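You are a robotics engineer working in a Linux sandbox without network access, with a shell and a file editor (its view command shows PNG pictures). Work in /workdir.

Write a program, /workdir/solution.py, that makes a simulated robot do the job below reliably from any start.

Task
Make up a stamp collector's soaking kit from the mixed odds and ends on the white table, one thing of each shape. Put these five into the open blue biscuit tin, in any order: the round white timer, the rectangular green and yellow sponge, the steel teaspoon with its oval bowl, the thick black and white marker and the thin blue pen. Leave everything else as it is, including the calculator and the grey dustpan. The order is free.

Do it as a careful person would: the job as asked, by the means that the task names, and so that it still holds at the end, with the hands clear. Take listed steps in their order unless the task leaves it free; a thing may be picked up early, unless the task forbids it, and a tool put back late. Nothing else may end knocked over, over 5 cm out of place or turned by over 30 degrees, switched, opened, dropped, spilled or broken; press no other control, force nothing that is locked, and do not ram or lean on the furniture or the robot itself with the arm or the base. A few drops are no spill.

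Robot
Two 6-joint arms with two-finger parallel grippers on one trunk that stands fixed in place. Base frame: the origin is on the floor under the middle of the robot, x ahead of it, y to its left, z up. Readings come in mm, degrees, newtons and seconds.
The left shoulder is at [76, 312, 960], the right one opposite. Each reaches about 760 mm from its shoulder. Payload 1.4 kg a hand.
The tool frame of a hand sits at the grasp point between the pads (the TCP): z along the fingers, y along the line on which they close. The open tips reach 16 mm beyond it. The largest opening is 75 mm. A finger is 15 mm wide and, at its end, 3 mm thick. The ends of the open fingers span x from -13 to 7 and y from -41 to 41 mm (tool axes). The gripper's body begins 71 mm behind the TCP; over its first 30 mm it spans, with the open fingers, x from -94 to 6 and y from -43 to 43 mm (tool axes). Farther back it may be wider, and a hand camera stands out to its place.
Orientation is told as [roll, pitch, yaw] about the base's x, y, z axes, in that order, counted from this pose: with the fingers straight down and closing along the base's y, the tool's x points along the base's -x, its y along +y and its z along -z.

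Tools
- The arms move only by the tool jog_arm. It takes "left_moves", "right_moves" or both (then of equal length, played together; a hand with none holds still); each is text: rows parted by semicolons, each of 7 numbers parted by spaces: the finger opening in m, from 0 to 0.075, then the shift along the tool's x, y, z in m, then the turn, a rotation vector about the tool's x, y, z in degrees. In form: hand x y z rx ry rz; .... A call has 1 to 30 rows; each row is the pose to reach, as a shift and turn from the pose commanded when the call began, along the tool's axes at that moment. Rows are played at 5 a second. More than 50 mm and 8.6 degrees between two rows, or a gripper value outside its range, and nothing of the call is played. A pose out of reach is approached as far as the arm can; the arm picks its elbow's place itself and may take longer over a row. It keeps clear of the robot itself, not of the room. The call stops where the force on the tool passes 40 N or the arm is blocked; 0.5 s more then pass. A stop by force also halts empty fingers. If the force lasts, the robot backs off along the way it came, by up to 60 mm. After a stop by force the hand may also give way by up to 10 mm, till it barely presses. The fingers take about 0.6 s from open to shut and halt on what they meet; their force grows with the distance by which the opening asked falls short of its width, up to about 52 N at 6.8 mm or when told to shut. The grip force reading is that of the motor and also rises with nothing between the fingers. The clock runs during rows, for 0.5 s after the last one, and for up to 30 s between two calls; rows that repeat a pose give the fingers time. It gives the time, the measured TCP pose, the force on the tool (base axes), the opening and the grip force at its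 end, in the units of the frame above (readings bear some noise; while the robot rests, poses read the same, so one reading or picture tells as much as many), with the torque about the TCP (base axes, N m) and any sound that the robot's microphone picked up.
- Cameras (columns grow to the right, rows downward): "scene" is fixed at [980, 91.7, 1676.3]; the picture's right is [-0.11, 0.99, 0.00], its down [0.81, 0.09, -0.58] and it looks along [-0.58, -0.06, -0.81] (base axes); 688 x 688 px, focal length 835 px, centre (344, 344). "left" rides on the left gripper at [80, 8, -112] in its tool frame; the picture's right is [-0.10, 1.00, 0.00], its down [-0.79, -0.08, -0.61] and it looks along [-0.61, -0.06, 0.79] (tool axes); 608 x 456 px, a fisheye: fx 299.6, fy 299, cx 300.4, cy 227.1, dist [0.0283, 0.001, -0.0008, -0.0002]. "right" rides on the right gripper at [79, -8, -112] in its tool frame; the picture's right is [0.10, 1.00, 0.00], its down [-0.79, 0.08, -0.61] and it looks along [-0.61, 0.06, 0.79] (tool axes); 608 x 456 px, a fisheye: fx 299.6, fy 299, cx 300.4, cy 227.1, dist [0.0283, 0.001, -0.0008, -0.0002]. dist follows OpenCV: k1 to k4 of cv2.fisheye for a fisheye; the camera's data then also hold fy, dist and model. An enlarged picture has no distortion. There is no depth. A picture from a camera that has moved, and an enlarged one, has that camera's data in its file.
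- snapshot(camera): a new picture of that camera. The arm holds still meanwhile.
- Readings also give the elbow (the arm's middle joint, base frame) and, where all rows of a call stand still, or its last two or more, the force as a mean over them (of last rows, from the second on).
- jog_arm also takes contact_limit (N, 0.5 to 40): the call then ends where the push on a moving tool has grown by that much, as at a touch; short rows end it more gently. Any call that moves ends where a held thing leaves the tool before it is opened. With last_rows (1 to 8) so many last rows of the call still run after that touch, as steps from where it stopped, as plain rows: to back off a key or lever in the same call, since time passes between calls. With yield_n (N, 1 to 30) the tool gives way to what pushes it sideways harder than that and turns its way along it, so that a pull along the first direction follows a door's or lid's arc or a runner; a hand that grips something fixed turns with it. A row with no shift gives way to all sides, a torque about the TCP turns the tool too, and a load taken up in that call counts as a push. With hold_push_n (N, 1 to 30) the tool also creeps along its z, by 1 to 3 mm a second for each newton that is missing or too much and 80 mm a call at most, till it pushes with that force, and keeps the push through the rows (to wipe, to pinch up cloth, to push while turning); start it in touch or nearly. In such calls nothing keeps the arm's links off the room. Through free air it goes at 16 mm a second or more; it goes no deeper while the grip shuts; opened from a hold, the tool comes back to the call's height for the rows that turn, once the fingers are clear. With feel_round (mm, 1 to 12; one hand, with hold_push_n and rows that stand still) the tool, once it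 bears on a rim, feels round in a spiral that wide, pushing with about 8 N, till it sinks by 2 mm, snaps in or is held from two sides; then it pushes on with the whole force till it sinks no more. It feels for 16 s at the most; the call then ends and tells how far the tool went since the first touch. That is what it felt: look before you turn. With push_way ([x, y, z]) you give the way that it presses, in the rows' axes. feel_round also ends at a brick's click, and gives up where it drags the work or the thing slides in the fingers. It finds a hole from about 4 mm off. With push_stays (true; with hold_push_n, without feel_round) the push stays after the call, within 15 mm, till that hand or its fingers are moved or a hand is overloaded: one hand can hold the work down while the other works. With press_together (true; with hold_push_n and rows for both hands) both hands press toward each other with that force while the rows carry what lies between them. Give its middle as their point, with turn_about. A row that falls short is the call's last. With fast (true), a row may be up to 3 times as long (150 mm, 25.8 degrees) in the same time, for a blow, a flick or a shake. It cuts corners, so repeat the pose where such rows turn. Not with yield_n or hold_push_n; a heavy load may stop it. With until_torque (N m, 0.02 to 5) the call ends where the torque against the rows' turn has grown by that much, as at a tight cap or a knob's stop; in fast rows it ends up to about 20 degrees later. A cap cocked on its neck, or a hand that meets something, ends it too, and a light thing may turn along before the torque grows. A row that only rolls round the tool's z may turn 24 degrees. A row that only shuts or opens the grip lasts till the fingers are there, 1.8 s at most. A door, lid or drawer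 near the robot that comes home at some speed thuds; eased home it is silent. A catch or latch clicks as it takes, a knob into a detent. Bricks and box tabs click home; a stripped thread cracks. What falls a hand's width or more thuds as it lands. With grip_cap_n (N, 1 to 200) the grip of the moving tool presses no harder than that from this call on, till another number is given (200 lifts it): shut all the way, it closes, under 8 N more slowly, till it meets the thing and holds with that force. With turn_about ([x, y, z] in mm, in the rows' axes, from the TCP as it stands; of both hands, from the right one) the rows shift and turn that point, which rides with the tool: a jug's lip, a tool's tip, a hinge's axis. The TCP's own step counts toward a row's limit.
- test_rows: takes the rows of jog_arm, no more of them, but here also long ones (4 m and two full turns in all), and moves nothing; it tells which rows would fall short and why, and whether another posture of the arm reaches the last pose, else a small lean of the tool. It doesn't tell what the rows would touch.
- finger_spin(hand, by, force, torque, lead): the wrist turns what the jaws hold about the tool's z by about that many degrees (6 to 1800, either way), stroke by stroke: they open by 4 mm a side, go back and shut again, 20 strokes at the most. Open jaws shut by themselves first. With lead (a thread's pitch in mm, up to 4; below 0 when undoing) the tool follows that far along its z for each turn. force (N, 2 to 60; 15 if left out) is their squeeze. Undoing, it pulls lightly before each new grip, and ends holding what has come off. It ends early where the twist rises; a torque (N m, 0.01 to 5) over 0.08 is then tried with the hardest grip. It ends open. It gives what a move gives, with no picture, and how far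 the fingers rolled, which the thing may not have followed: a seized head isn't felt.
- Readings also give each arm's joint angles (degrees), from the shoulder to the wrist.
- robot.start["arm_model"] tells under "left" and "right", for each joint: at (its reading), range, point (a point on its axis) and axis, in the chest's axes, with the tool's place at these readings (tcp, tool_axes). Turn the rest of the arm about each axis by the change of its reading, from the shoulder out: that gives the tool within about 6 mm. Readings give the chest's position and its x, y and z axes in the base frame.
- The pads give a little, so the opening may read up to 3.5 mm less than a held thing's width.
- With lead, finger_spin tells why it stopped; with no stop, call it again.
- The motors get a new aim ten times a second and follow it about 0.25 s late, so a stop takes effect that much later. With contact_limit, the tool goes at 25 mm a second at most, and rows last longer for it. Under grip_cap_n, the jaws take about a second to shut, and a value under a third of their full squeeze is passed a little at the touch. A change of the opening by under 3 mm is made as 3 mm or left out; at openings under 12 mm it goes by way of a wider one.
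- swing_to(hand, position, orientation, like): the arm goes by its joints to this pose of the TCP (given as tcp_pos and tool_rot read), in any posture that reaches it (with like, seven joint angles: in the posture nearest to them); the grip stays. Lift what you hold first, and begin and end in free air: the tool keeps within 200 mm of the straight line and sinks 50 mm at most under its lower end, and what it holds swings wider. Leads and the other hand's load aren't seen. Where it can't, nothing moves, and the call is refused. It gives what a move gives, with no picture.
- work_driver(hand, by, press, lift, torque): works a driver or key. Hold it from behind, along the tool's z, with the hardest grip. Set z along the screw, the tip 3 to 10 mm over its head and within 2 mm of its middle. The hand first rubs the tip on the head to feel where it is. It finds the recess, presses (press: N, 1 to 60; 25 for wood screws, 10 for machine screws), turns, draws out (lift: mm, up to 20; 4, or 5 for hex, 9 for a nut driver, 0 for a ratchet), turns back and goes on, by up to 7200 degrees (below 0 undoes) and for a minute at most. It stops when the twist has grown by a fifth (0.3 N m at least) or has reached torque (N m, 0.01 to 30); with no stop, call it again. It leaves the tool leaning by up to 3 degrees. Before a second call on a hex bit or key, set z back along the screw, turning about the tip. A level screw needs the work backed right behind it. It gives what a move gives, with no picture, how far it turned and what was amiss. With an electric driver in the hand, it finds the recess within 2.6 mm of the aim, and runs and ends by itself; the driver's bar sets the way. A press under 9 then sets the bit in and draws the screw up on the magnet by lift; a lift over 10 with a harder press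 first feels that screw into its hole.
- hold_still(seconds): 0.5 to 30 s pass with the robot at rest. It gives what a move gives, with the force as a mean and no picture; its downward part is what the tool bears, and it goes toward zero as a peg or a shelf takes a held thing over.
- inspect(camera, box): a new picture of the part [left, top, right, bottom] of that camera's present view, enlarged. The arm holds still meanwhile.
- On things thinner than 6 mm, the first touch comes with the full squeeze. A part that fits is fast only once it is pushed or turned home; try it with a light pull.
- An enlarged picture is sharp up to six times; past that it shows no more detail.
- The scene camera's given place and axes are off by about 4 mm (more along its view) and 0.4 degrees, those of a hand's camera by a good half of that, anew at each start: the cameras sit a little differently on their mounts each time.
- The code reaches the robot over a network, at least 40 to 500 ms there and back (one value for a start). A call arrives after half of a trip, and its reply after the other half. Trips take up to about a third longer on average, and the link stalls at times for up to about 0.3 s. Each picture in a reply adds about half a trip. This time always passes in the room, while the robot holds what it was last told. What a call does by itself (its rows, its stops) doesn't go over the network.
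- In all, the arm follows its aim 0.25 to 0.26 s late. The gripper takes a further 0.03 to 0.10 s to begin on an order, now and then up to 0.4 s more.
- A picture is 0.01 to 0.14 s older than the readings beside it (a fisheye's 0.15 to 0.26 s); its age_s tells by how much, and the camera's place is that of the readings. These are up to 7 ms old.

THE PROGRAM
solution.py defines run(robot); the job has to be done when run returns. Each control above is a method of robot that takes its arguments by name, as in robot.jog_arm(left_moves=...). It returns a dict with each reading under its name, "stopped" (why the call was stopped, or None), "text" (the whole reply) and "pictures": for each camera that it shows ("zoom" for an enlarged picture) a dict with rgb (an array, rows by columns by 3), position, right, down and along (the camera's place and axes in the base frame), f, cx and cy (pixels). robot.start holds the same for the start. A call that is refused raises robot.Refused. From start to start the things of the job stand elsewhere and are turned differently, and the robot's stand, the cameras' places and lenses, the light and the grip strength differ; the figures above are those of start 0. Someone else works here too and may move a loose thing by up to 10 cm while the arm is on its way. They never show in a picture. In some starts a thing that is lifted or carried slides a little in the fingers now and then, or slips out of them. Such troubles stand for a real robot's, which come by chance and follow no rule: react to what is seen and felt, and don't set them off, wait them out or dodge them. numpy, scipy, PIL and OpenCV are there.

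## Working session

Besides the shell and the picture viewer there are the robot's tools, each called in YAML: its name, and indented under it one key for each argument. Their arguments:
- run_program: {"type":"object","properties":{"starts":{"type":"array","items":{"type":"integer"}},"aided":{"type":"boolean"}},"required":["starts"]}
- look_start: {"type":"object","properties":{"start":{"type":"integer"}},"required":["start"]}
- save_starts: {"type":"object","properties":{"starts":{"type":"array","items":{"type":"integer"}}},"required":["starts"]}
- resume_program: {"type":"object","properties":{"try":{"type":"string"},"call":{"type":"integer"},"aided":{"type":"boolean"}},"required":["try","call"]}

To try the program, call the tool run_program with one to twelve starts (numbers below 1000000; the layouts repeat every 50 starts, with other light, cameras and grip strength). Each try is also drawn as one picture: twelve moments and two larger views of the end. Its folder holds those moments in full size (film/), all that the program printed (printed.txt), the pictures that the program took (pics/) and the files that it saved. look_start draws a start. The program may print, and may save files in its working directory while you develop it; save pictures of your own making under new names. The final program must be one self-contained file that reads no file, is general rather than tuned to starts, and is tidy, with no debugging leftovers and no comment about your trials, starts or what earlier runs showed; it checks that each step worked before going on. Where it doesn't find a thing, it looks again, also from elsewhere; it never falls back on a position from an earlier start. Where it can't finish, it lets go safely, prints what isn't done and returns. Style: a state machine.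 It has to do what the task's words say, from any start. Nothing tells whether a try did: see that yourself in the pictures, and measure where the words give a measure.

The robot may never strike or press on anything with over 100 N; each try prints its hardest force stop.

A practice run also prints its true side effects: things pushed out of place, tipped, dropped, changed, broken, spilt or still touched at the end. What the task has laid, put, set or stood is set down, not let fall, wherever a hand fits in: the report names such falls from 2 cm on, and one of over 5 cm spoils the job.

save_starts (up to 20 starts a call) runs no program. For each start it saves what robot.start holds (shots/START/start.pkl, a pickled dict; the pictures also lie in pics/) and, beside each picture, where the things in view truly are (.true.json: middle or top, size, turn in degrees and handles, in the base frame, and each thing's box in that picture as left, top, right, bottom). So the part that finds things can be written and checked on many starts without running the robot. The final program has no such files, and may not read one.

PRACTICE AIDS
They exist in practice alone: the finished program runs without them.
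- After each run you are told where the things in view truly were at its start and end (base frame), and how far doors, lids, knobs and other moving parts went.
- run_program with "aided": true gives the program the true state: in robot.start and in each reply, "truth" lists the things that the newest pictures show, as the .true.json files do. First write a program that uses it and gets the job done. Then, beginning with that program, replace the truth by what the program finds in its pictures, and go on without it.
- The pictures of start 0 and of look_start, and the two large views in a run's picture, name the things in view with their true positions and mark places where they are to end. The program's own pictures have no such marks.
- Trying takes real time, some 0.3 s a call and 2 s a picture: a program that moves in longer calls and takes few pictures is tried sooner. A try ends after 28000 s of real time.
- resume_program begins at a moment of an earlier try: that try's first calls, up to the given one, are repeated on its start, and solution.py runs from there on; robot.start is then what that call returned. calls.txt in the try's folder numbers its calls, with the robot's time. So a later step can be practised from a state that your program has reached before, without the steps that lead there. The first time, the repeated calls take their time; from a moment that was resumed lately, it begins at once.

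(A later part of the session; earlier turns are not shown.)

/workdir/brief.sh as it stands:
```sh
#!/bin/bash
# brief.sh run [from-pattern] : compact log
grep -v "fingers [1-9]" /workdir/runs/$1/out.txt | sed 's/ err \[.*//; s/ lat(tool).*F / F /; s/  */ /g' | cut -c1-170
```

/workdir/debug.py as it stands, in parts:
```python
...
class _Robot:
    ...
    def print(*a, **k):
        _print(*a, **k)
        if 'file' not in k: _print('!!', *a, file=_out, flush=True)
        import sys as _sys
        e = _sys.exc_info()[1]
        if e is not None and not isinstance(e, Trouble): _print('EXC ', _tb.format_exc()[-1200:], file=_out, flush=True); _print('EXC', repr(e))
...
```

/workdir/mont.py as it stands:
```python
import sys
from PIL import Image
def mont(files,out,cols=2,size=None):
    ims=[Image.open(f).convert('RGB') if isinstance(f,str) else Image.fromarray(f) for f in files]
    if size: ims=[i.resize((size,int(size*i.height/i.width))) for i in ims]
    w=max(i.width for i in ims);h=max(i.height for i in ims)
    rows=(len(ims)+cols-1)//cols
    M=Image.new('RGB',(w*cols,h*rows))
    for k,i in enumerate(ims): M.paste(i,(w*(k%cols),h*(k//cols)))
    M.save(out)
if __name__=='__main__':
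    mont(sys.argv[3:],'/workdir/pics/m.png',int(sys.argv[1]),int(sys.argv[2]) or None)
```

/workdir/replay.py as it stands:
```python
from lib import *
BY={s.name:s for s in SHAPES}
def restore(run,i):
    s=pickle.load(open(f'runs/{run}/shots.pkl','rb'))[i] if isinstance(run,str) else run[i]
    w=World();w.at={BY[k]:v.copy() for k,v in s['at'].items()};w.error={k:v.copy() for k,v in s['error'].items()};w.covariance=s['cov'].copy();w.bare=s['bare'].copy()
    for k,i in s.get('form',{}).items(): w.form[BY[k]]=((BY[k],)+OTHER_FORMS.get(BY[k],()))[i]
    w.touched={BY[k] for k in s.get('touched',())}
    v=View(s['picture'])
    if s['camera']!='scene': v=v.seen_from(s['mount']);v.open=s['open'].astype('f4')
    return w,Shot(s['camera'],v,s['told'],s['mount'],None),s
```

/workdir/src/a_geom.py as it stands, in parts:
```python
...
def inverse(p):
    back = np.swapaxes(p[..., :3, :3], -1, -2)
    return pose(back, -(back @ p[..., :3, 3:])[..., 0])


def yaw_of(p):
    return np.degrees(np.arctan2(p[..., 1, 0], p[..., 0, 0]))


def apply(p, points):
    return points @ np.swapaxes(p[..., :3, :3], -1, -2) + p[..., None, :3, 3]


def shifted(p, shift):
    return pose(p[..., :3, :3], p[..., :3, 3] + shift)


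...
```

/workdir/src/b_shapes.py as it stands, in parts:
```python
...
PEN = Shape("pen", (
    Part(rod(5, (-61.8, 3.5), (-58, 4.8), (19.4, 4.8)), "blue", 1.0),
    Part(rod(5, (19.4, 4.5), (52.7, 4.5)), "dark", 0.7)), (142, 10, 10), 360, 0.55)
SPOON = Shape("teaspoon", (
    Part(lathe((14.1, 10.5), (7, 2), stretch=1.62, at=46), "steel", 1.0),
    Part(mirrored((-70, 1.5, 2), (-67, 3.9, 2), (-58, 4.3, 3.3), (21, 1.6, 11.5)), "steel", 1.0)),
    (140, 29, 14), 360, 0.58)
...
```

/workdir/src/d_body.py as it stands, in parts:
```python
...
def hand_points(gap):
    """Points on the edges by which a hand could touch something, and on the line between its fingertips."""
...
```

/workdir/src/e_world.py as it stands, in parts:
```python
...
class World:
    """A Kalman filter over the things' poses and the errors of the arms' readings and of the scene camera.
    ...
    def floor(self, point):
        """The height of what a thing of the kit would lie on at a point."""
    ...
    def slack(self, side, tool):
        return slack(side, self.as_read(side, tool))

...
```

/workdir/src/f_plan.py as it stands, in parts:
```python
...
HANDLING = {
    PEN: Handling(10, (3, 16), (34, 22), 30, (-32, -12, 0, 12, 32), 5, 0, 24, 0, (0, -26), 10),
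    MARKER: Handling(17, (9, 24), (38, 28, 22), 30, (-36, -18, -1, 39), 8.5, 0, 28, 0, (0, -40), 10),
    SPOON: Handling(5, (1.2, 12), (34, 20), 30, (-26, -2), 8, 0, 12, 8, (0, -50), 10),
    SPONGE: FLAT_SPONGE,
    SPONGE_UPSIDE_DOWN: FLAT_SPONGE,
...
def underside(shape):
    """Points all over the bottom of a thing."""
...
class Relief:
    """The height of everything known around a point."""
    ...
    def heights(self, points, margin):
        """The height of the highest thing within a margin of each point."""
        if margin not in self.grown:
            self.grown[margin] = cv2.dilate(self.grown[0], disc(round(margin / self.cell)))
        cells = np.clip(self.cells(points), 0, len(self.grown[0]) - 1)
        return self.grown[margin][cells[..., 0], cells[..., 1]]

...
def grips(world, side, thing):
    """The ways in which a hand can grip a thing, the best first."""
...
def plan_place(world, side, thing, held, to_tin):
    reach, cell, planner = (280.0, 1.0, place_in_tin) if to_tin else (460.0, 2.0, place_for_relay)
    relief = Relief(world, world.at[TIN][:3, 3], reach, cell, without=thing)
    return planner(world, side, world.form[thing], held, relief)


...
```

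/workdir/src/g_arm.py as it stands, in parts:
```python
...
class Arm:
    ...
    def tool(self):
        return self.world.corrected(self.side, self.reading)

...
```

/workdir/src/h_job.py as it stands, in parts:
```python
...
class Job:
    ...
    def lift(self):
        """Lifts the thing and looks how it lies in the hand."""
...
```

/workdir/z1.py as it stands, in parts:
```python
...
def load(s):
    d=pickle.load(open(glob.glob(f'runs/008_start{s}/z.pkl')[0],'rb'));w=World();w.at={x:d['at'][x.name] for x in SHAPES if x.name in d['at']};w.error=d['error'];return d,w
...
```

```bash
cd /workdir && cat > t_moved.py <<'EOF'
from replay import *
import os
W={**pickle.load(open('/workdir/worlds0.pkl','rb')),**pickle.load(open('/workdir/worlds1.pkl','rb'))}
def world(s):
    w=World(); w.at={BY[k]:v.copy() for k,v in W[s][0].items()}; w.bare=W[s][1].copy(); return w
def clearance(w,thing,g):
    relief=Relief(w,w.at[thing][:3,3],280.,1.,without=thing); p=apply(g.tool,hand_points(g.opening))
    return max([m for m in (0,2,4,7,12) if relief.lift(p,m)<=1-m/2],default=-1)
def cases(part):
    for s in range(part,50,2):
        rng=np.random.default_rng(s)
        for thing in (PEN,SPOON):
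            n=0
            while n<6:
                w=world(s); a=rng.uniform(0,2*np.pi); d=rng.uniform(40,100)
                w.at[thing]=shifted(w.at[thing],np.array([d*np.cos(a),d*np.sin(a),0]))
                r=Relief(w,w.at[thing][:3,3],200.,1.,without=thing)
                if r.heights(apply(w.at[thing],underside(thing)),10).max()>0 or w.floor(w.at[thing][:3,3])>750: continue
                n+=1; yield s,thing,w
if __name__=='__main__':
    exec(os.environ.get('X',''))
    R=[]
    for s,thing,w in cases(int(sys.argv[1])):
        G=sorted(grips(w,'right',thing)[:1]+grips(w,'left',thing)[:1],key=lambda g:g.cost)
        g=G[0] if G else None
        R.append((s,thing.name,w.at[thing][:2,3].round(),round(float(yaw_of(w.at[thing]))),g.cost if g else 99,clearance(w,thing,g) if g else -1,(g.side,round(np.degrees(np.arcsin(abs(g.held[0,2])))),round(inverse(g.held)[0,3]),round(np.degrees(np.arcsin(g.tool[2,1]))),g.opening,g.standoff) if g else None))
    pickle.dump(R,open(f'/tmp/mv_{sys.argv[1]}.pkl','wb'))
EOF
cat > t_moved.sh <<'EOF'
OMP_NUM_THREADS=1 python3 t_moved.py 0 & OMP_NUM_THREADS=1 python3 t_moved.py 1; wait
python3 - <<'PY'
import pickle,numpy as np
from collections import Counter
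R=sorted(sum((pickle.load(open(f'/tmp/mv_{p}.pkl','rb')) for p in (0,1)),[]),key=lambda r:r[0])
for n in ('pen','teaspoon'): print(n,sorted(Counter(r[5] for r in R if r[1]==n).items()))
for r in R:
    if r[5]<7 or r[4]>9: print(r[0],r[1],r[2],r[3],'cost %.1f'%r[4],'clear',r[5],r[6])
PY
EOF
time bash t_moved.sh
```

```text
pen [(7, 3), (12, 297)]
teaspoon [(4, 1), (7, 9), (12, 290)]
16 teaspoon [409.   6.] 110 cost 2.3 clear 4 ('left', 22, 1, 0, 34, 0)
real	0m43.522s
user	1m22.931s
sys	0m2.254s
```

```bash
cd /workdir && cat > t_far.py <<'EOF'
from t_moved import *
import t_moved, lib
def show(w,thing,n=4):
    for g in grips(w,'right',thing)[:n]:
        print('   cost %.1f clear %d pitch %.0f x %.0f bank %.0f open %d standoff %d slack %.0f'%(g.cost,clearance(w,thing,g),np.degrees(np.arcsin(abs(g.held[0,2]))),inverse(g.held)[0,3],np.degrees(np.arcsin(g.tool[2,1])),g.opening,g.standoff,w.slack('right',g.tool)),
          'tin %.1f relay %.1f'%(plan_place(w,'right',thing,g.held,True).cost,plan_place(w,'right',thing,g.held,False).cost))
S=pickle.load(open('runs/054_start192/shots.pkl','rb'))
for label,P,O in (('now',lib.PITCHES,None),('offsets',lib.PITCHES,(-50,-32,-12,0,12,32,50)),('both',lib.PITCHES+(54,62),(-50,-32,-12,0,12,32,50))):
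    lib.PITCHES=P
    if O: HANDLING[PEN]=replace(HANDLING[PEN],offsets=O)
    for i in (12,38,43):
        w,_,_=restore(S,i); print(label,i); show(w,PEN,2)
EOF
python3 t_far.py
```

```text
now 12
   cost 16.6 clear 0 pitch 46 x -38 bank -16 open 34 standoff 0 slack 1 tin 4.8 relay 0.1
   cost 20.3 clear 0 pitch 46 x -38 bank -24 open 22 standoff 0 slack 1 tin 4.8 relay 0.1
now 38
   cost 17.6 clear 0 pitch 46 x -38 bank -16 open 22 standoff 0 slack 4 tin 15.7 relay 0.1
   cost 19.4 clear 0 pitch 46 x -38 bank -24 open 22 standoff 0 slack 4 tin 15.7 relay 0.1
now 43Traceback (most recent call last):
  File "/workdir/t_far.py", line 12, in <module>
    w,_,_=restore(S,i); print(label,i); show(w,PEN,2)
                                        ~~~~^^^^^^^^^
  File "/workdir/t_far.py", line 4, in show
    for g in grips(w,'right',thing)[:n]:
             ~~~~~^^^^^^^^^^^^^^^^^
  File "/workdir/src/f_plan.py", line 126, in grips
    at, form = world.at[thing], world.form[thing]
               ~~~~~~~~^^^^^^^
KeyError: Shape(name='pen', parts=(Part(points=array([[-61.8,   3.5,   5. ],
       [-61.8,   3.3,   6.1],
       [-61.8,   2.8,   7.1],
       [-61.8,   2.1,   7.8],
       [-61.8,   1.1,   8.3],
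       [-61.8,   0. ,   8.5],
       [-61.8,  -1.1,   8.3],
       [-61.8,  -2.1,   7.8],
       [-61.8,  -2.8,   7.1],
       [-61.8,  -3.3,   6.1],
       [-61.8,  -3.5,   5. ],
       [-61.8,  -3.3,   3.9],
       [-61.8,  -2.8,   2.9],
       [-61.8,  -2.1,   2.2],
       [-61.8,  -1.1,   1.7],
       [-61.8,  -0. ,   1.5],
       [-61.8,   1.1,   1.7],
       [-61.8,   2.1,   2.2],
       [-61.8,   2.8,   2.9],
       [-61.8,   3.3,   3.9],
       [-58. ,   4.8,   5. ],
       [-58. ,   4.6,   6.5],
       [-58. ,   3.9,   7.8],
       [-58. ,   2.8,   8.9],
       [-58. ,   1.5,   9.6],
       [-58. ,   0. ,   9.8],
       [-58. ,  -1.5,   9.6],
       [-58. ,  -2.8,   8.9],
       [-58. ,  -3.9,   7.8],
       [-58. ,  -4.6,   6.5],
       [-58. ,  -4.8,   5. ],
       [-58. ,  -4.6,   3.5],
       [-58. ,  -3.9,   2.2],
       [-58. ,  -2.8,   1.1],
       [-58. ,  -1.5,   0.4],
       [-58. ,  -0. ,   0.2],
       [-58. ,   1.5,   0.4],
       [-58. ,   2.8,   1.1],
       [-58. ,   3.9,   2.2],
       [-58. ,   4.6,   3.5],
       [ 19.4,   4.8,   5. ],
       [ 19.4,   4.6,   6.5],
       [ 19.4,   3.9,   7.8],
       [ 19.4,   2.8,   8.9],
       [ 19.4,   1.5,   9.6],
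       [ 19.4,   0. ,   9.8],
       [ 19.4,  -1.5,   9.6],
       [ 19.4,  -2.8,   8.9],
       [ 19.4,  -3.9,   7.8],
       [ 19.4,  -4.6,   6.5],
       [ 19.4,  -4.8,   5. ],
       [ 19.4,  -4.6,   3.5],
       [ 19.4,  -3.9,   2.2],
       [ 19.4,  -2.8,   1.1],
       [ 19.4,  -1.5,   0.4],
       [ 19.4,  -0. ,   0.2],
       [ 19.4,   1.5,   0.4],
       [ 19.4,   2.8,   1.1],
       [ 19.4,   3.9,   2.2],
       [ 19.4,   4.6,   3.5]]), cue='blue', weight=1.0), Part(points=array([[19.4,  4.5,  5. ],
       [19.4,  4.3,  6.4],
       [19.4,  3.6,  7.6],
       [19.4,  2.6,  8.6],
       [19.4,  1.4,  9.3],
       [19.4,  0. ,  9.5],
       [19.4, -1.4,  9.3],
       [19.4, -2.6,  8.6],
       [19.4, -3.6,  7.6],
       [19.4, -4.3,  6.4],
       [19.4, -4.5,  5. ],
       [19.4, -4.3,  3.6],
       [19.4, -3.6,  2.4],
       [19.4, -2.6,  1.4],
       [19.4, -1.4,  0.7],
       [19.4, -0. ,  0.5],
       [19.4,  1.4,  0.7],
       [19.4,  2.6,  1.4],
       [19.4,  3.6,  2.4],
       [19.4,  4.3,  3.6],
       [52.7,  4.5,  5. ],
       [52.7,  4.3,  6.4],
       [52.7,  3.6,  7.6],
       [52.7,  2.6,  8.6],
       [52.7,  1.4,  9.3],
       [52.7,  0. ,  9.5],
       [52.7, -1.4,  9.3],
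       [52.7, -2.6,  8.6],
       [52.7, -3.6,  7.6],
       [52.7, -4.3,  6.4],
       [52.7, -4.5,  5. ],
       [52.7, -4.3,  3.6],
       [52.7, -3.6,  2.4],
       [52.7, -2.6,  1.4],
       [52.7, -1.4,  0.7],
       [52.7, -0. ,  0.5],
       [52.7,  1.4,  0.7],
       [52.7,  2.6,  1.4],
       [52.7,  3.6,  2.4],
       [52.7,  4.3,  3.6]]), cue='dark', weight=0.7)), size=(142, 10, 10), period=360, sure=0.55)
```

```bash
cd /workdir && sed -i 's/for i in (12,38,43):/for i in (12,38,"late"):/; s/w,_,_=restore(S,i); print/w,_,_=restore(S,i if i!="late" else 43); w.at.setdefault(PEN,flat_pose(766.,-306.,750.,3)); print/' t_far.py && python3 t_far.py 2>&1 | tail -40
```

```text
now 12
   cost 16.6 clear 0 pitch 46 x -38 bank -16 open 34 standoff 0 slack 1 tin 4.8 relay 0.1
   cost 20.3 clear 0 pitch 46 x -38 bank -24 open 22 standoff 0 slack 1 tin 4.8 relay 0.1
now 38
   cost 17.6 clear 0 pitch 46 x -38 bank -16 open 22 standoff 0 slack 4 tin 15.7 relay 0.1
   cost 19.4 clear 0 pitch 46 x -38 bank -24 open 22 standoff 0 slack 4 tin 15.7 relay 0.1
now late
offsets 12
   cost 16.1 clear 0 pitch 46 x -56 bank -8 open 22 standoff 0 slack 18 tin 15.8 relay 0.1
   cost 16.6 clear 0 pitch 46 x -38 bank -16 open 34 standoff 0 slack 1 tin 4.8 relay 0.1
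offsets 38
   cost 15.8 clear 0 pitch 46 x -56 bank -8 open 22 standoff 0 slack 22 tin 19.4 relay 0.1
   cost 16.2 clear 0 pitch 46 x -56 bank -12 open 22 standoff 0 slack 22 tin 19.4 relay 0.1
offsets late
   cost 15.0 clear 0 pitch 46 x -56 bank -16 open 34 standoff 0 slack 19 tin 19.4 relay 0.1
   cost 17.0 clear 0 pitch 46 x -56 bank -16 open 22 standoff 0 slack 19 tin 19.4 relay 0.1
both 12
   cost 7.8 clear 4 pitch 62 x -57 bank 4 open 34 standoff 0 slack 64 tin inf relay 9.5
   cost 8.1 clear 4 pitch 62 x -57 bank 8 open 34 standoff 0 slack 64 tin inf relay 9.5
both 38
   cost 7.8 clear 4 pitch 62 x -57 bank 4 open 34 standoff 0 slack 69 tin inf relay 9.4
   cost 8.1 clear 4 pitch 62 x -57 bank 8 open 34 standoff 0 slack 68 tin inf relay 9.4
both late
   cost 10.1 clear 4 pitch 62 x -57 bank -8 open 22 standoff 0 slack 67 tin inf relay 9.4
   cost 10.5 clear 4 pitch 62 x -57 bank -12 open 22 standoff 0 slack 67 tin inf relay 9.4
```

```bash
cd /workdir && grep -o "TRUE tin.*" runs/054_start337/out.txt | uniq -c; grep -n "TRUE tin" runs/054_start337/out.txt | awk -F'TRUE tin' '{if($2!=p)print $1; p=$2}' | cut -c1-60; ./brief.sh 054_start337 | grep -v "travel miss" | grep -E "^\[|!!|grip |place|reloc|hangs|STOP" | sed -n '8,200p' | cut -c1-150
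```

```text
     21 TRUE tin [691.0, -87.0, 792.0]
     37 TRUE tin [690.0, -86.0, 792.0]
      1 TRUE tin [690.0, -93.0, 792.0]
      2 TRUE tin [673.0, -94.0, 792.0]
16:   look#3 right +bisc0.89/0.6 +teas0.56/0.9 err [ 1.6 -1.
127:   look#24 right +bisc0.96/0.5 +spon*0.91/0.6 +time0.93/
332:   look#61 right +bisc0.74/0.7 +spon*0.57/0.6 +time0.59/
336:   look#62 right +bisc0.94/0.7 +spon*0.66/0.4 +dust0.80/
 reloc teaspoon [ 486. -204. 750.] was None 0.65/0.9 zoom
[1] CHOOSE teaspoon
 grip teaspoon right cost 1.6 TIN xyz [ 484. -201. 765.] post [ 6. -46. -82.] slack 100 bank 0 open 34 standoff 0
[1] APPROACH teaspoon
[3] AIM teaspoon
[11] GRIP teaspoon
[17] LIFT teaspoon
[20] CARRY teaspoon
 place cost 5.9 fall 5 [-10. -26. 0.] xyz [ 691. -118. 774.] post [45. -8. 8.] slack 8
[24] SET_DOWN teaspoon
[36] VERIFY teaspoon
[40] CHOOSE teaspoon
[40] SEARCH pen
 reloc pen [ 627. -414. 750.] was None 0.86/0.9 
[44] CHOOSE pen
 grip pen right cost 4.3 TIN xyz [ 621. -419. 767.] post [ 11. 48. 102.] slack 18 bank -20 open 34 standoff 0
[44] APPROACH pen
[46] AIM pen
[53] GRIP pen
[62] LIFT pen
[65] CARRY pen
 place cost 3.6 fall 3 [6. 2. 0.] xyz [692. -86. 773.] post [51. 1. 0.] slack 17
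[68] SET_DOWN pen
[81] VERIFY pen
[85] CHOOSE pen
 grip sponge left cost 6.8 RELAY xyz [635. 127. 786.] post [ 23. -30. -76.] slack 16 bank 16 open 75 standoff 0
[86] APPROACH sponge
[88] AIM sponge
[93] GRIP sponge
[99] LIFT sponge
[102] CARRY sponge
 place cost 0.3 fall 0 RELAY xyz [508. -26. 773.] post [27. 21. 35.] slack 56
[107] SET_DOWN sponge
[122] SHED sponge
 hangs False lift 29 at z 750 0.02/1.0 0.14/0.9 0.19/1.0 0.12/0.9 0.02/1.0 0.07/0.9 0.19/1.0 0.11/0.9 TRUE [507.0, -8.0, 783.0]
[125] VERIFY sponge
 reloc sponge FORM(np.int64(94), np.int64(30), np.int64(64)) [508. -10. 752.] was [514. -26. 750.] 0.91/0.8 
[128] CHOOSE sponge
 grip sponge right cost 1.1 TIN xyz [503. -9. 795.] post [ 38. -28. -30.] slack 109 bank 0 open 60 standoff 0
[130] APPROACH sponge
[132] AIM sponge
[139] GRIP sponge
[146] LIFT sponge
[149] CARRY sponge
 place cost 3.2 fall 3 [-6. 42. 0.] xyz [668. -52. 801.] post [ 48. 7. -10.] slack 18
[152] SET_DOWN sponge
[165] SHED sponge
 hangs False lift 66 at z 754 0.79/0.5 0.30/0.5 0.76/0.5 0.37/0.5 0.75/0.5 0.20/0.5 0.72/0.5 0.56/0.4 TRUE [669.0, -39.0, 787.0]
[168] VERIFY sponge
[172] CHOOSE sponge
 grip timer left cost 0.4 RELAY xyz [652. 227. 776.] post [34. 0. 0.] slack 38 bank 0 open 75 standoff 0
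[173] APPROACH timer
[176] AIM timer
[180] GRIP timer
[189] LIFT timer
[192] CARRY timer
 place cost 0.2 fall 0 RELAY xyz [520. -27. 772.] post [23. 26. 47.] slack 41
[195] SET_DOWN timer
[208] VERIFY timer
[212] CHOOSE timer
 grip marker left cost 5.3 RELAY xyz [710. 174. 774.] post [ 35. -23. -82.] slack 16 bank 32 open 38 standoff 0
[212] APPROACH marker
[216] AIM marker
[220] GRIP marker
[229] LIFT marker
!! lift, marker: not held: the fingers stand at 0 mm
[229] RECOVER marker
[235] CHOOSE marker
[235] SEARCH marker
 reloc marker [752. 169. 750.] was None 0.92/0.9 zoom
[247] CHOOSE marker
 grip marker left cost 11.8 RELAY xyz [740. 174. 773.] post [ 47. -21. -83.] slack 20 bank 44 open 29 standoff 32
[247] APPROACH marker
[249] AIM marker
[255] REACH_IN marker
[271] LIFT marker
!! lift, marker: not held: the fingers stand at 0 mm
[271] RECOVER marker
 reloc marker [762. 169. 754.] was None 0.88/1.0 
[277] CHOOSE marker
 grip marker left cost 13.3 RELAY xyz [750. 173. 773.] post [ 50. -16. -84.] slack 19 bank 48 open 29 standoff 32
[277] APPROACH marker
[280] AIM marker
[287] REACH_IN marker
 STOP stopped in row 3 (left hand): the held thing left the tool; the commanded pose is now the measured one | time_s: 391.6 left_tcp_pos: [739.6, 173
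!! reach_in, marker: the left arm was stopped: stopped in row 3 (left hand): the held thing left the tool; the commanded pose is now the measured one
[302] RECOVER marker
 reloc marker [775. 166. 751.] was None 0.83/1.0 
[308] CHOOSE marker
 grip marker left cost 15.8 RELAY xyz [761. 170. 773.] post [ 53. -6. -82.] slack 11 bank 52 open 29 standoff 32
[308] APPROACH marker
[310] AIM marker
[318] REACH_IN marker
[337] LIFT marker
[340] CARRY marker
 STOP stopped in row 2 (left hand): the held thing left the tool; the commanded pose is now the measured one | time_s: 438.1 left_tcp_pos: [488.4, 114
!! carry, marker: the left arm was stopped: stopped in row 2 (left hand): the held thing left the tool; the commanded pose is now the measured one
[342] RECOVER marker
 reloc marker [490. 121. 751.] was None 0.93/0.9 
[348] CHOOSE marker
 grip marker right cost 1.0 TIN xyz [486. 117. 765.] post [46. -1. -1.] slack 73 bank 0 open 38 standoff 0
[349] APPROACH marker
[351] AIM marker
[360] GRIP marker
[366] LIFT marker
[369] CARRY marker
 place cost 5.3 fall 12 [ -6. -30. 0.] xyz [ 689. -118. 782.] post [47. -8. 8.] slack 15
[372] SET_DOWN marker
[384] VERIFY marker
[388] CHOOSE marker
 grip timer right cost 1.0 TIN xyz [518. -25. 771.] post [46. 0. -0.] slack 133 bank 0 open 75 standoff 0
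[388] APPROACH timer
[390] AIM timer
[398] GRIP timer
[405] LIFT timer
[408] CARRY timer
 STOP stopped in row 1 (right hand): the held thing left the tool; the commanded pose is now the measured one | time_s: 522.1 left_tcp_pos: [282.5, 48
!! carry, timer: the right arm was stopped: stopped in row 1 (right hand): the held thing left the tool; the commanded pose is now the measured one
[409] RECOVER timer
 reloc timer [535. -27. 750.] was None 0.93/0.7 
[415] CHOOSE timer
 grip timer right cost 1.0 TIN xyz [530. -30. 771.] post [46. 0. 0.] slack 125 bank 0 open 75 standoff 0
[415] APPROACH timer
[417] AIM timer
[426] GRIP timer
[434] LIFT timer
[437] CARRY timer
 place cost 37.8 fall 32 [ -6. -26. 0.] xyz [ 688. -115. 808.] post [46. -2. 4.] slack 9
[440] SET_DOWN timer
[445] VERIFY timer
 reloc marker [ 724. -140. 745.] was [ 700. -125. 755.] 0.94/0.4 
[450] CHOOSE timer
[450] INSPECT timer
 reloc biscuit tin [683. -90. 757.] was [691. -88. 749.] 0.79/1.0 
[454] REPORT timer
!! All five things are in the tin.
```

```bash
cd /workdir && python3 - <<'EOF'
from PIL import Image
from mont import mont
import numpy as np
ims=[]
for s in (242,295,345,337,387,392,395,445,495):
    im=Image.open(f'runs/054_start{s}/film.png').convert('RGB'); ims.append(np.array(im.crop((120,600,520,1000)).resize((600,600))))
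mont(ims,'pics/m.png',3)
EOF
```

```text
(no output)
```

View /workdir/pics/m.png

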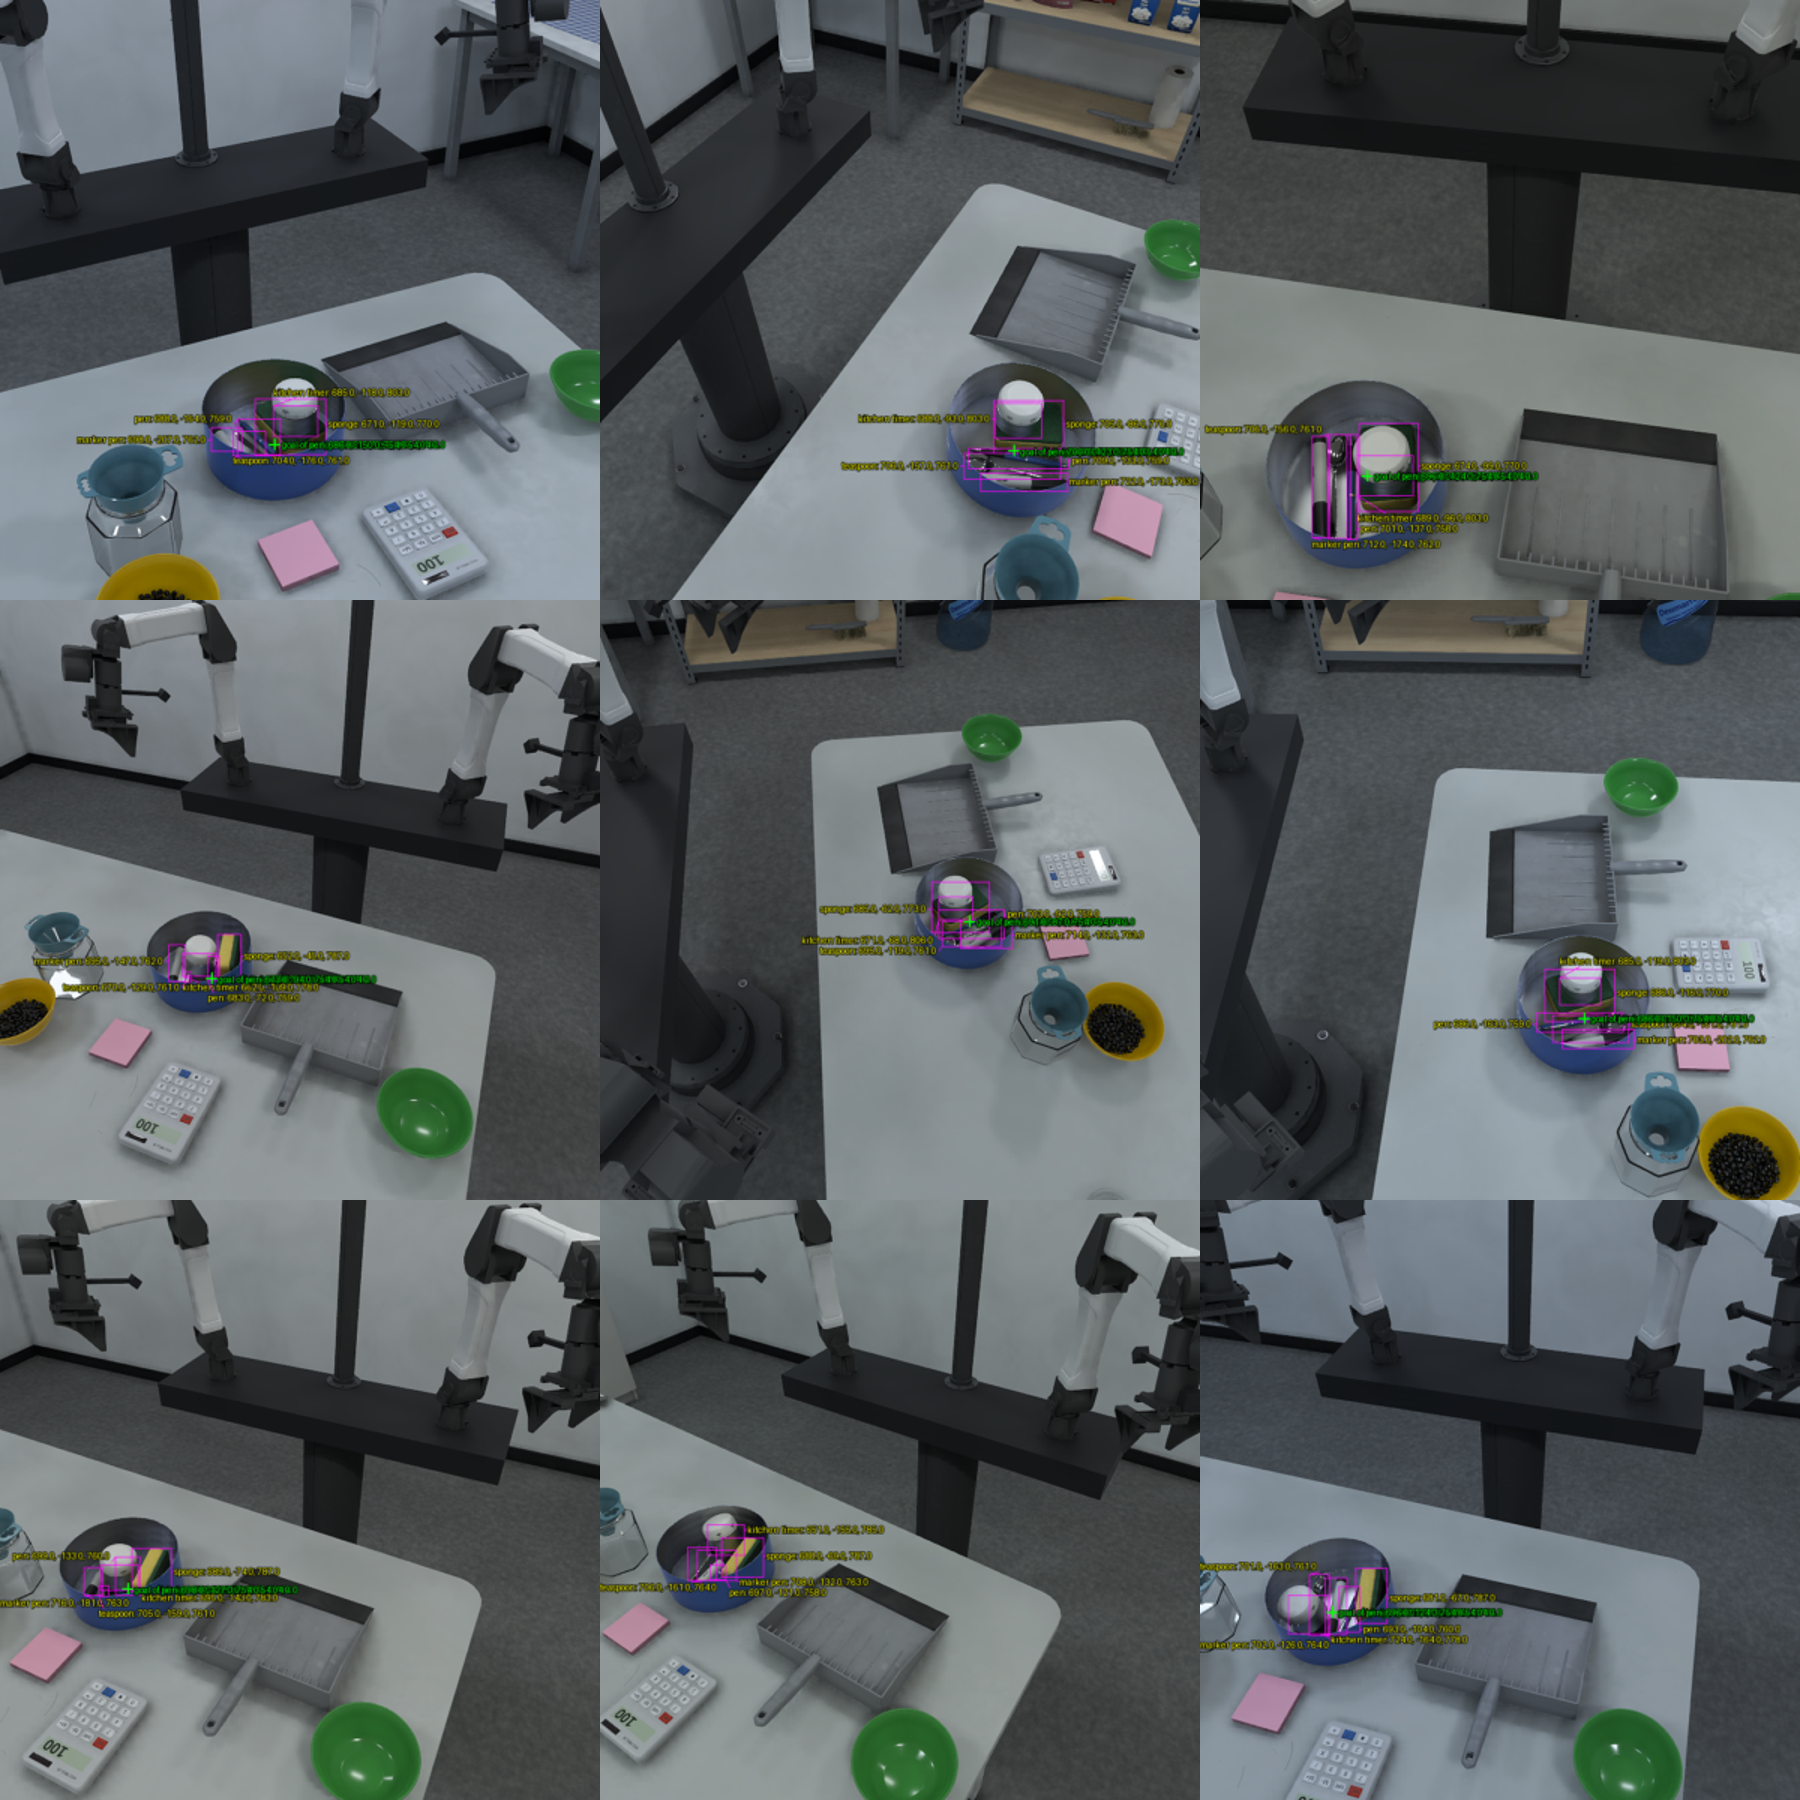

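```bash
cd /workdir && tail -22 runs/054_start337/out.txt | cut -c1-250; for s in 337 395 445 495; do echo == $s; grep -A14 -E "^\[[0-9]+\] (CARRY) sponge" runs/054_start$s/out.txt | grep -E "place|lower|hangs|reloc|held|fingers|!!" | cut -c1-220; done
```

```text
[437] CARRY timer
   travel miss [ 0.1  0.1  0.   4.3  1.8 -1.3] goal post [ 17. 579.  30.  45.  -3.   4.] slack -2 now [ 17. 575.  31.  45.  -3.   4.] J [17.4, 71.2, 0.0, 33.0, 30.7, 93.1, -3.6]
   held [0. 0. 0. 0. 0. 0.] match 0.39 shown 0.66 n 7 gap 61.5
   look#60 right +bisc0.71/0.7 +spon*0.78/0.5 +pen0.89/0.3 -dust0.59/0.2 err [ 1.  -1.3  1.1 -3.6  0.9  2.4] TRUE tin [690.0, -86.0, 792.0]
   place cost 37.8 fall 32 [ -6. -26.   0.] xyz [ 688. -115.  808.] post [46. -2.  4.] slack 9
[440] SET_DOWN timer
   lower 17/15 0/8 11/8 8/4 -> left 0.7 lat(tool) [ 0.7 -1.  -0.6] rot [-0.   0.6 -0. ] F [-4.1, -1.1, -1.6] at [ 688. -116.  808.]
   fingers 75 -> 75.0 force 0.1 moved [-6.1 -0.9 -5.3]
[445] VERIFY timer
   fingers 75.0 -> 75.0 force 0.1 moved [0.1 0.1 0.4]
   reloc marker [ 724. -140.  745.] was [ 700. -125.  755.] 0.94/0.4 
   look#61 right +bisc0.74/0.7 +spon*0.57/0.6 +time0.59/0.7 +mark0.94/0.4 +dust0.70/0.4 err [ 1.  -1.7  0.4 -1.9  4.7  2.6] TRUE tin [690.0, -93.0, 792.0]
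[450] CHOOSE timer
[450] INSPECT timer
   travel miss [ 0.4  0.3  0.2 -5.3  1.8 -1.1] goal post [ 28. 297. 128.  26.  -1.   0.] slack 94 now [ 27. 300. 129.  26.  -1.   1.] J [27.3, 1.1, 0.0, 118.4, 34.1, 91.3, -0.7]
   look#62 right +bisc0.94/0.7 +spon*0.66/0.4 +dust0.80/0.6 -spon0.26/0.6 -time0.47/1.0 -time*0.58/1.0 -mark0.54/1.0 -pen0.24/0.7 -teas0.49/1.0 err [ 0.1 -1.7  0.8 13.1  0.4  4.6] TRUE tin [673.0, -94.0, 792.0]
   travel miss [ 0.3 -0.5  0.3  5.  -0.9 -0.4] goal post [-40. 300. 230.  10.   0.  -0.] slack 36 now [-40. 296. 230.  10.  -0.   0.] J [-40.2, 3.1, 0.0, 91.7, 75.4, 90.5, 0.0]
   reloc biscuit tin [683. -90. 757.] was [691. -88. 749.] 0.79/1.0 
   look#63 scene +bisc0.79/1.0 +spon*0.91/0.7 +time0.86/0.8 +mark0.70/0.7 -pen0.08/1.0 +dust0.60/1.0 -teas0.40/1.0 -spon0.20/1.0 -spon*0.11/1.0 -time*0.46/1.0 err [  0.7  -0.6   0.1 -10.7  -1.6 -11.6] TRUE tin [673.0, -94.0, 792.0]
[454] REPORT timer
!! All five things are in the tin.
cpu 123 s, calls 454
== 337
   held [0. 0. 0. 0. 0. 0.] match 0.18 shown 0.86 n 11 gap 43.5
   place cost 0.3 fall 0 RELAY xyz [508. -26. 773.] post [27. 21. 35.] slack 56
   lower 14/0 4/8 2/6 0/5 0/5 2/5 1/4 2/4 2/4 1/4 1/4 0/4 -0/-7 -> left 2.9 lat(tool) [-1.4 -0.4  0.9] rot [ 0.  -0.4 -0.1] F [-0.2, -1.1, 4.4] at [509. -26. 776.]
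   fingers 75 -> 74.7 force 0.1 moved [-3.7  3.9 -6.9]
   fingers 75.0 -> 74.7 force 0.1 moved [-0.1  0.2 -0.2]
   hangs False lift 29 at z 750 0.02/1.0 0.14/0.9 0.19/1.0 0.12/0.9 0.02/1.0 0.07/0.9 0.19/1.0 0.11/0.9 TRUE [507.0, -8.0, 783.0]
   fingers 75.0 -> 74.7 force 0.1 moved [0.1 0.  0.2]
   reloc sponge FORM(np.int64(94), np.int64(30), np.int64(64)) [508. -10. 752.] was [514. -26. 750.] 0.91/0.8 
   held [-0.1 -0.5  0.  -0.8  0.1  0. ] match 0.99 shown 0.66 n 15 gap 25.5
   place cost 3.2 fall 3 [-6. 42.  0.] xyz [668. -52. 801.] post [ 48.   7. -10.] slack 18
   lower 1/0 21/16 9/16 17/16 10/16 21/16 14/15 10/10 6/6 2/4 3/4 5/3 -> left -2.2 lat(tool) [ 0.8  0.1 -0.9] rot [-0.   0.2  0.1] F [1.0, -0.5, 0.8] at [667. -53. 798.]
   fingers 43 -> 42.6 force 0.1 moved [ 0.  -0.1 -0.2]
   hangs False lift 66 at z 754 0.79/0.5 0.30/0.5 0.76/0.5 0.37/0.5 0.75/0.5 0.20/0.5 0.72/0.5 0.56/0.4 TRUE [669.0, -39.0, 787.0]
   fingers 75.0 -> 75.0 force 0.1 moved [ 0.5 -0.2 -0.5]
== 395
   held [0. 0. 0. 0. 0. 0.] match 0.27 shown 0.86 n 11 gap 39.9
   place cost 0.3 fall 0 RELAY xyz [508. -40. 773.] post [27. 22. 36.] slack 37
   lower 12/16 8/12 6/9 2/6 2/5 1/5 1/5 1/4 3/4 1/4 -0/4 1/4 2/4 -3/-8 -> left 6.0 lat(tool) [-0. -0.  0.] rot [-0.2  0.2  0.2] F [-5.6, 4.0, 7.2] at [508. -40. 779.]
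   fingers 75 -> 75.0 force 0.1 moved [ -9.1   7.6 -12. ]
   fingers 75.0 -> 75.0 force 0.0 moved [0.  0.  0.1]
   hangs False lift 25 at z 750 0.17/0.9 0.13/0.9 0.03/1.0 0.05/0.9 0.18/0.9 0.09/0.9 0.05/1.0 0.01/0.9 TRUE [514.0, -32.0, 783.0]
   fingers 75.0 -> 75.0 force 0.1 moved [ 0.1 -0.   0.1]
   reloc sponge FORM(np.int64(94), np.int64(30), np.int64(64)) [513. -27. 750.] was [512. -40. 750.] 0.76/0.8 zoom
   held [-0.2 -0.6  0.1 -0.6  0.2 -0.1] match 0.99 shown 0.67 n 15 gap 25.2
   place cost 2.3 fall 3 [ 2. 46.  0.] xyz [680. -78. 801.] post [ 47.   6. -10.] slack 27
   lower 15/16 23/16 20/16 9/16 11/16 12/14 14/9 -3/4 8/5 6/4 -> left -2.5 lat(tool) [ 0.9  0.4 -0.8] rot [-0.   0.4  0. ] F [-5.1, -1.9, 0.4] at [678. -78. 798.]
   fingers 43 -> 43.2 force 0.0 moved [0.5 0.4 0.4]
   hangs True lift 65 at z 754 0.28/0.6 0.86/0.4 0.19/0.6 0.72/0.4 0.29/0.6 0.84/0.4 0.29/0.5 0.88/0.4 TRUE [689.0, -72.0, 829.0]
   lower 13/16 7/16 6/16 15/15 7/9 5/7 1/4 9/4 -> left 0.5 lat(tool) [ 1.5  0.7 -1.3] rot [-0.   0.7  0.1] F [-1.6, -1.1, 0.9] at [677. -78. 799.]
   hangs False lift 66 at z 754 0.73/0.6 0.81/0.6 0.73/0.6 0.38/0.6 0.73/0.6 0.40/0.7 0.72/0.6 0.46/0.7 TRUE [690.0, -72.0, 787.0]
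   fingers 75.0 -> 75.0 force 0.1 moved [ 0.3 -0.2  0.1]
== 445
   held [0. 0. 0. 0. 0. 0.] match 0.25 shown 0.85 n 11 gap 38.1
   place cost 0.3 fall 0 RELAY xyz [508. -40. 773.] post [27. 22. 36.] slack 40
   lower 0/0 8/12 4/8 1/7 3/6 1/5 2/5 3/4 -0/4 0/4 0/4 2/4 0/4 1/4 1/4 -0/-5 -> left 2.9 lat(tool) [-0.3 -0.1  0.2] rot [-0.  -0.1  0. ] F [-2.3, 0.6, 7.6] at [508. -40. 776.]
   fingers 75 -> 74.8 force 0.1 moved [-8.9  6.4 -9.3]
   fingers 75.0 -> 74.8 force 0.1 moved [-0.1 -0.   0. ]
   hangs False lift 30 at z 750 0.21/0.9 0.12/0.9 0.20/0.9 0.10/0.9 0.22/0.9 0.09/0.9 0.21/0.9 0.09/0.9 TRUE [508.0, -32.0, 783.0]
   fingers 75.0 -> 75.0 force 0.0 moved [0.  0.  0.1]
   reloc sponge FORM(np.int64(94), np.int64(30), np.int64(64)) [512. -33. 749.] was [512. -40. 750.] 0.81/0.9 zoom
   held [-0.2 -0.6  0.1 -0.7  0.1  0. ] match 0.96 shown 0.68 n 15 gap 27.6
   place cost 2.3 fall 3 [ 2. 46.  0.] xyz [681. -81. 801.] post [ 48.   6. -10.] slack 31
   lower 32/16 13/16 6/16 10/16 12/16 13/14 10/9 7/5 5/4 -> left -0.3 lat(tool) [ 0.2 -0.8 -0.4] rot [0.1 0.1 0.1] F [-8.5, -2.9, 1.9] at [681. -82. 801.]
   fingers 43 -> 42.6 force 0.1 moved [-0.2  0.2 -0.2]
   hangs False lift 66 at z 754 0.69/0.6 0.60/0.5 0.69/0.6 0.46/0.5 0.71/0.6 0.21/0.6 0.69/0.6 0.39/0.6 TRUE [688.0, -69.0, 787.0]
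   fingers 75.0 -> 74.5 force 0.1 moved [-0.   0.  -0.3]
== 495
   held [0. 0. 0. 0. 0. 0.] match 0.07 shown 0.87 n 11 gap 22.2
   place cost 0.3 fall 0 RELAY xyz [482. -46. 773.] post [24. 33. 51.] slack 52
   lower 12/12 2/8 0/7 2/7 2/6 1/5 2/5 -5/-23 -> left 15.0 lat(tool) [ 1.7  3.4 -1.4] rot [-1.2  0.7  1.1] F [-1.6, -0.3, 1.3] at [479. -44. 788.]
!! set_down, sponge: the hand met something 15 mm early
   fingers 0.0 -> 22.2 force 4.5 moved [ 0.1 -0.   0.1]
   held [0. 0. 0. 0. 0. 0.] match 0.07 shown 0.87 n 11 gap 22.2
   place cost 0.3 fall 0 RELAY xyz [482. -46. 773.] post [24. 33. 51.] slack 52
   lower 4/13 1/12 6/11 3/9 2/7 3/7 2/5 0/4 2/4 -2/-18 -> left 10.7 lat(tool) [ 0.5  2.1 -0.4] rot [-0.6  0.4  0.5] F [-0.9, -1.3, 3.2] at [481. -45. 784.]
   fingers 75 -> 74.7 force 0.0 moved [-15.6  24.5 -13.7]
   fingers 75.0 -> 74.7 force 0.0 moved [ 0.  -0.1  0.1]
   hangs False lift 31 at z 750 0.02/0.9 0.00/0.9 0.24/1.0 0.08/0.9 0.02/0.9 0.00/0.9 0.02/0.9 0.03/0.9 TRUE [500.0, -4.0, 783.0]
   fingers 75.0 -> 74.7 force 0.1 moved [-0.  -0.1  0.1]
   reloc sponge FORM(np.int64(94), np.int64(30), np.int64(64)) [496.  -6. 750.] was [511. -38. 750.] 0.91/1.0 
   held [-0.1 -0.3  0.1 -1.2  0.2  0. ] match 0.99 shown 0.64 n 15 gap 27.8
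   place cost 2.5 fall 3 [ 6. 46.  0.] xyz [676. -82. 800.] post [ 48.   7. -10.] slack 29
   lower -24/0 19/16 35/16 12/16 3/16 9/16 16/16 14/16 13/10 3/5 13/4 -> left -3.7 lat(tool) [ 2.4  0.  -2.6] rot [0.  1.1 0.1] F [-8.3, -1.9, 0.6] at [673. -83. 796.]
   fingers 43 -> 42.9 force 0.0 moved [3.8 1.2 2.8]
   hangs True lift 67 at z 754 0.47/0.7 0.73/0.6 0.44/0.6 0.75/0.5 0.48/0.6 0.94/0.6 0.45/0.7 0.89/0.6 TRUE [688.0, -73.0, 828.0]
   lower 9/16 6/16 10/16 16/16 3/9 10/8 8/4 2/3 3/2 -> left -1.6 lat(tool) [ 0.2  0.4 -0.1] rot [ 0.1 -0.1 -0. ] F [-10.0, -3.4, 2.5] at [676. -82. 797.]
   hangs False lift 66 at z 754 0.70/0.6 0.22/0.6 0.69/0.6 0.43/0.5 0.69/0.6 0.13/0.6 0.68/0.6 0.26/0.6 TRUE [681.0, -67.0, 787.0]
   fingers 75.0 -> 74.7 force 0.0 moved [0.2 0.4 3.3]
```

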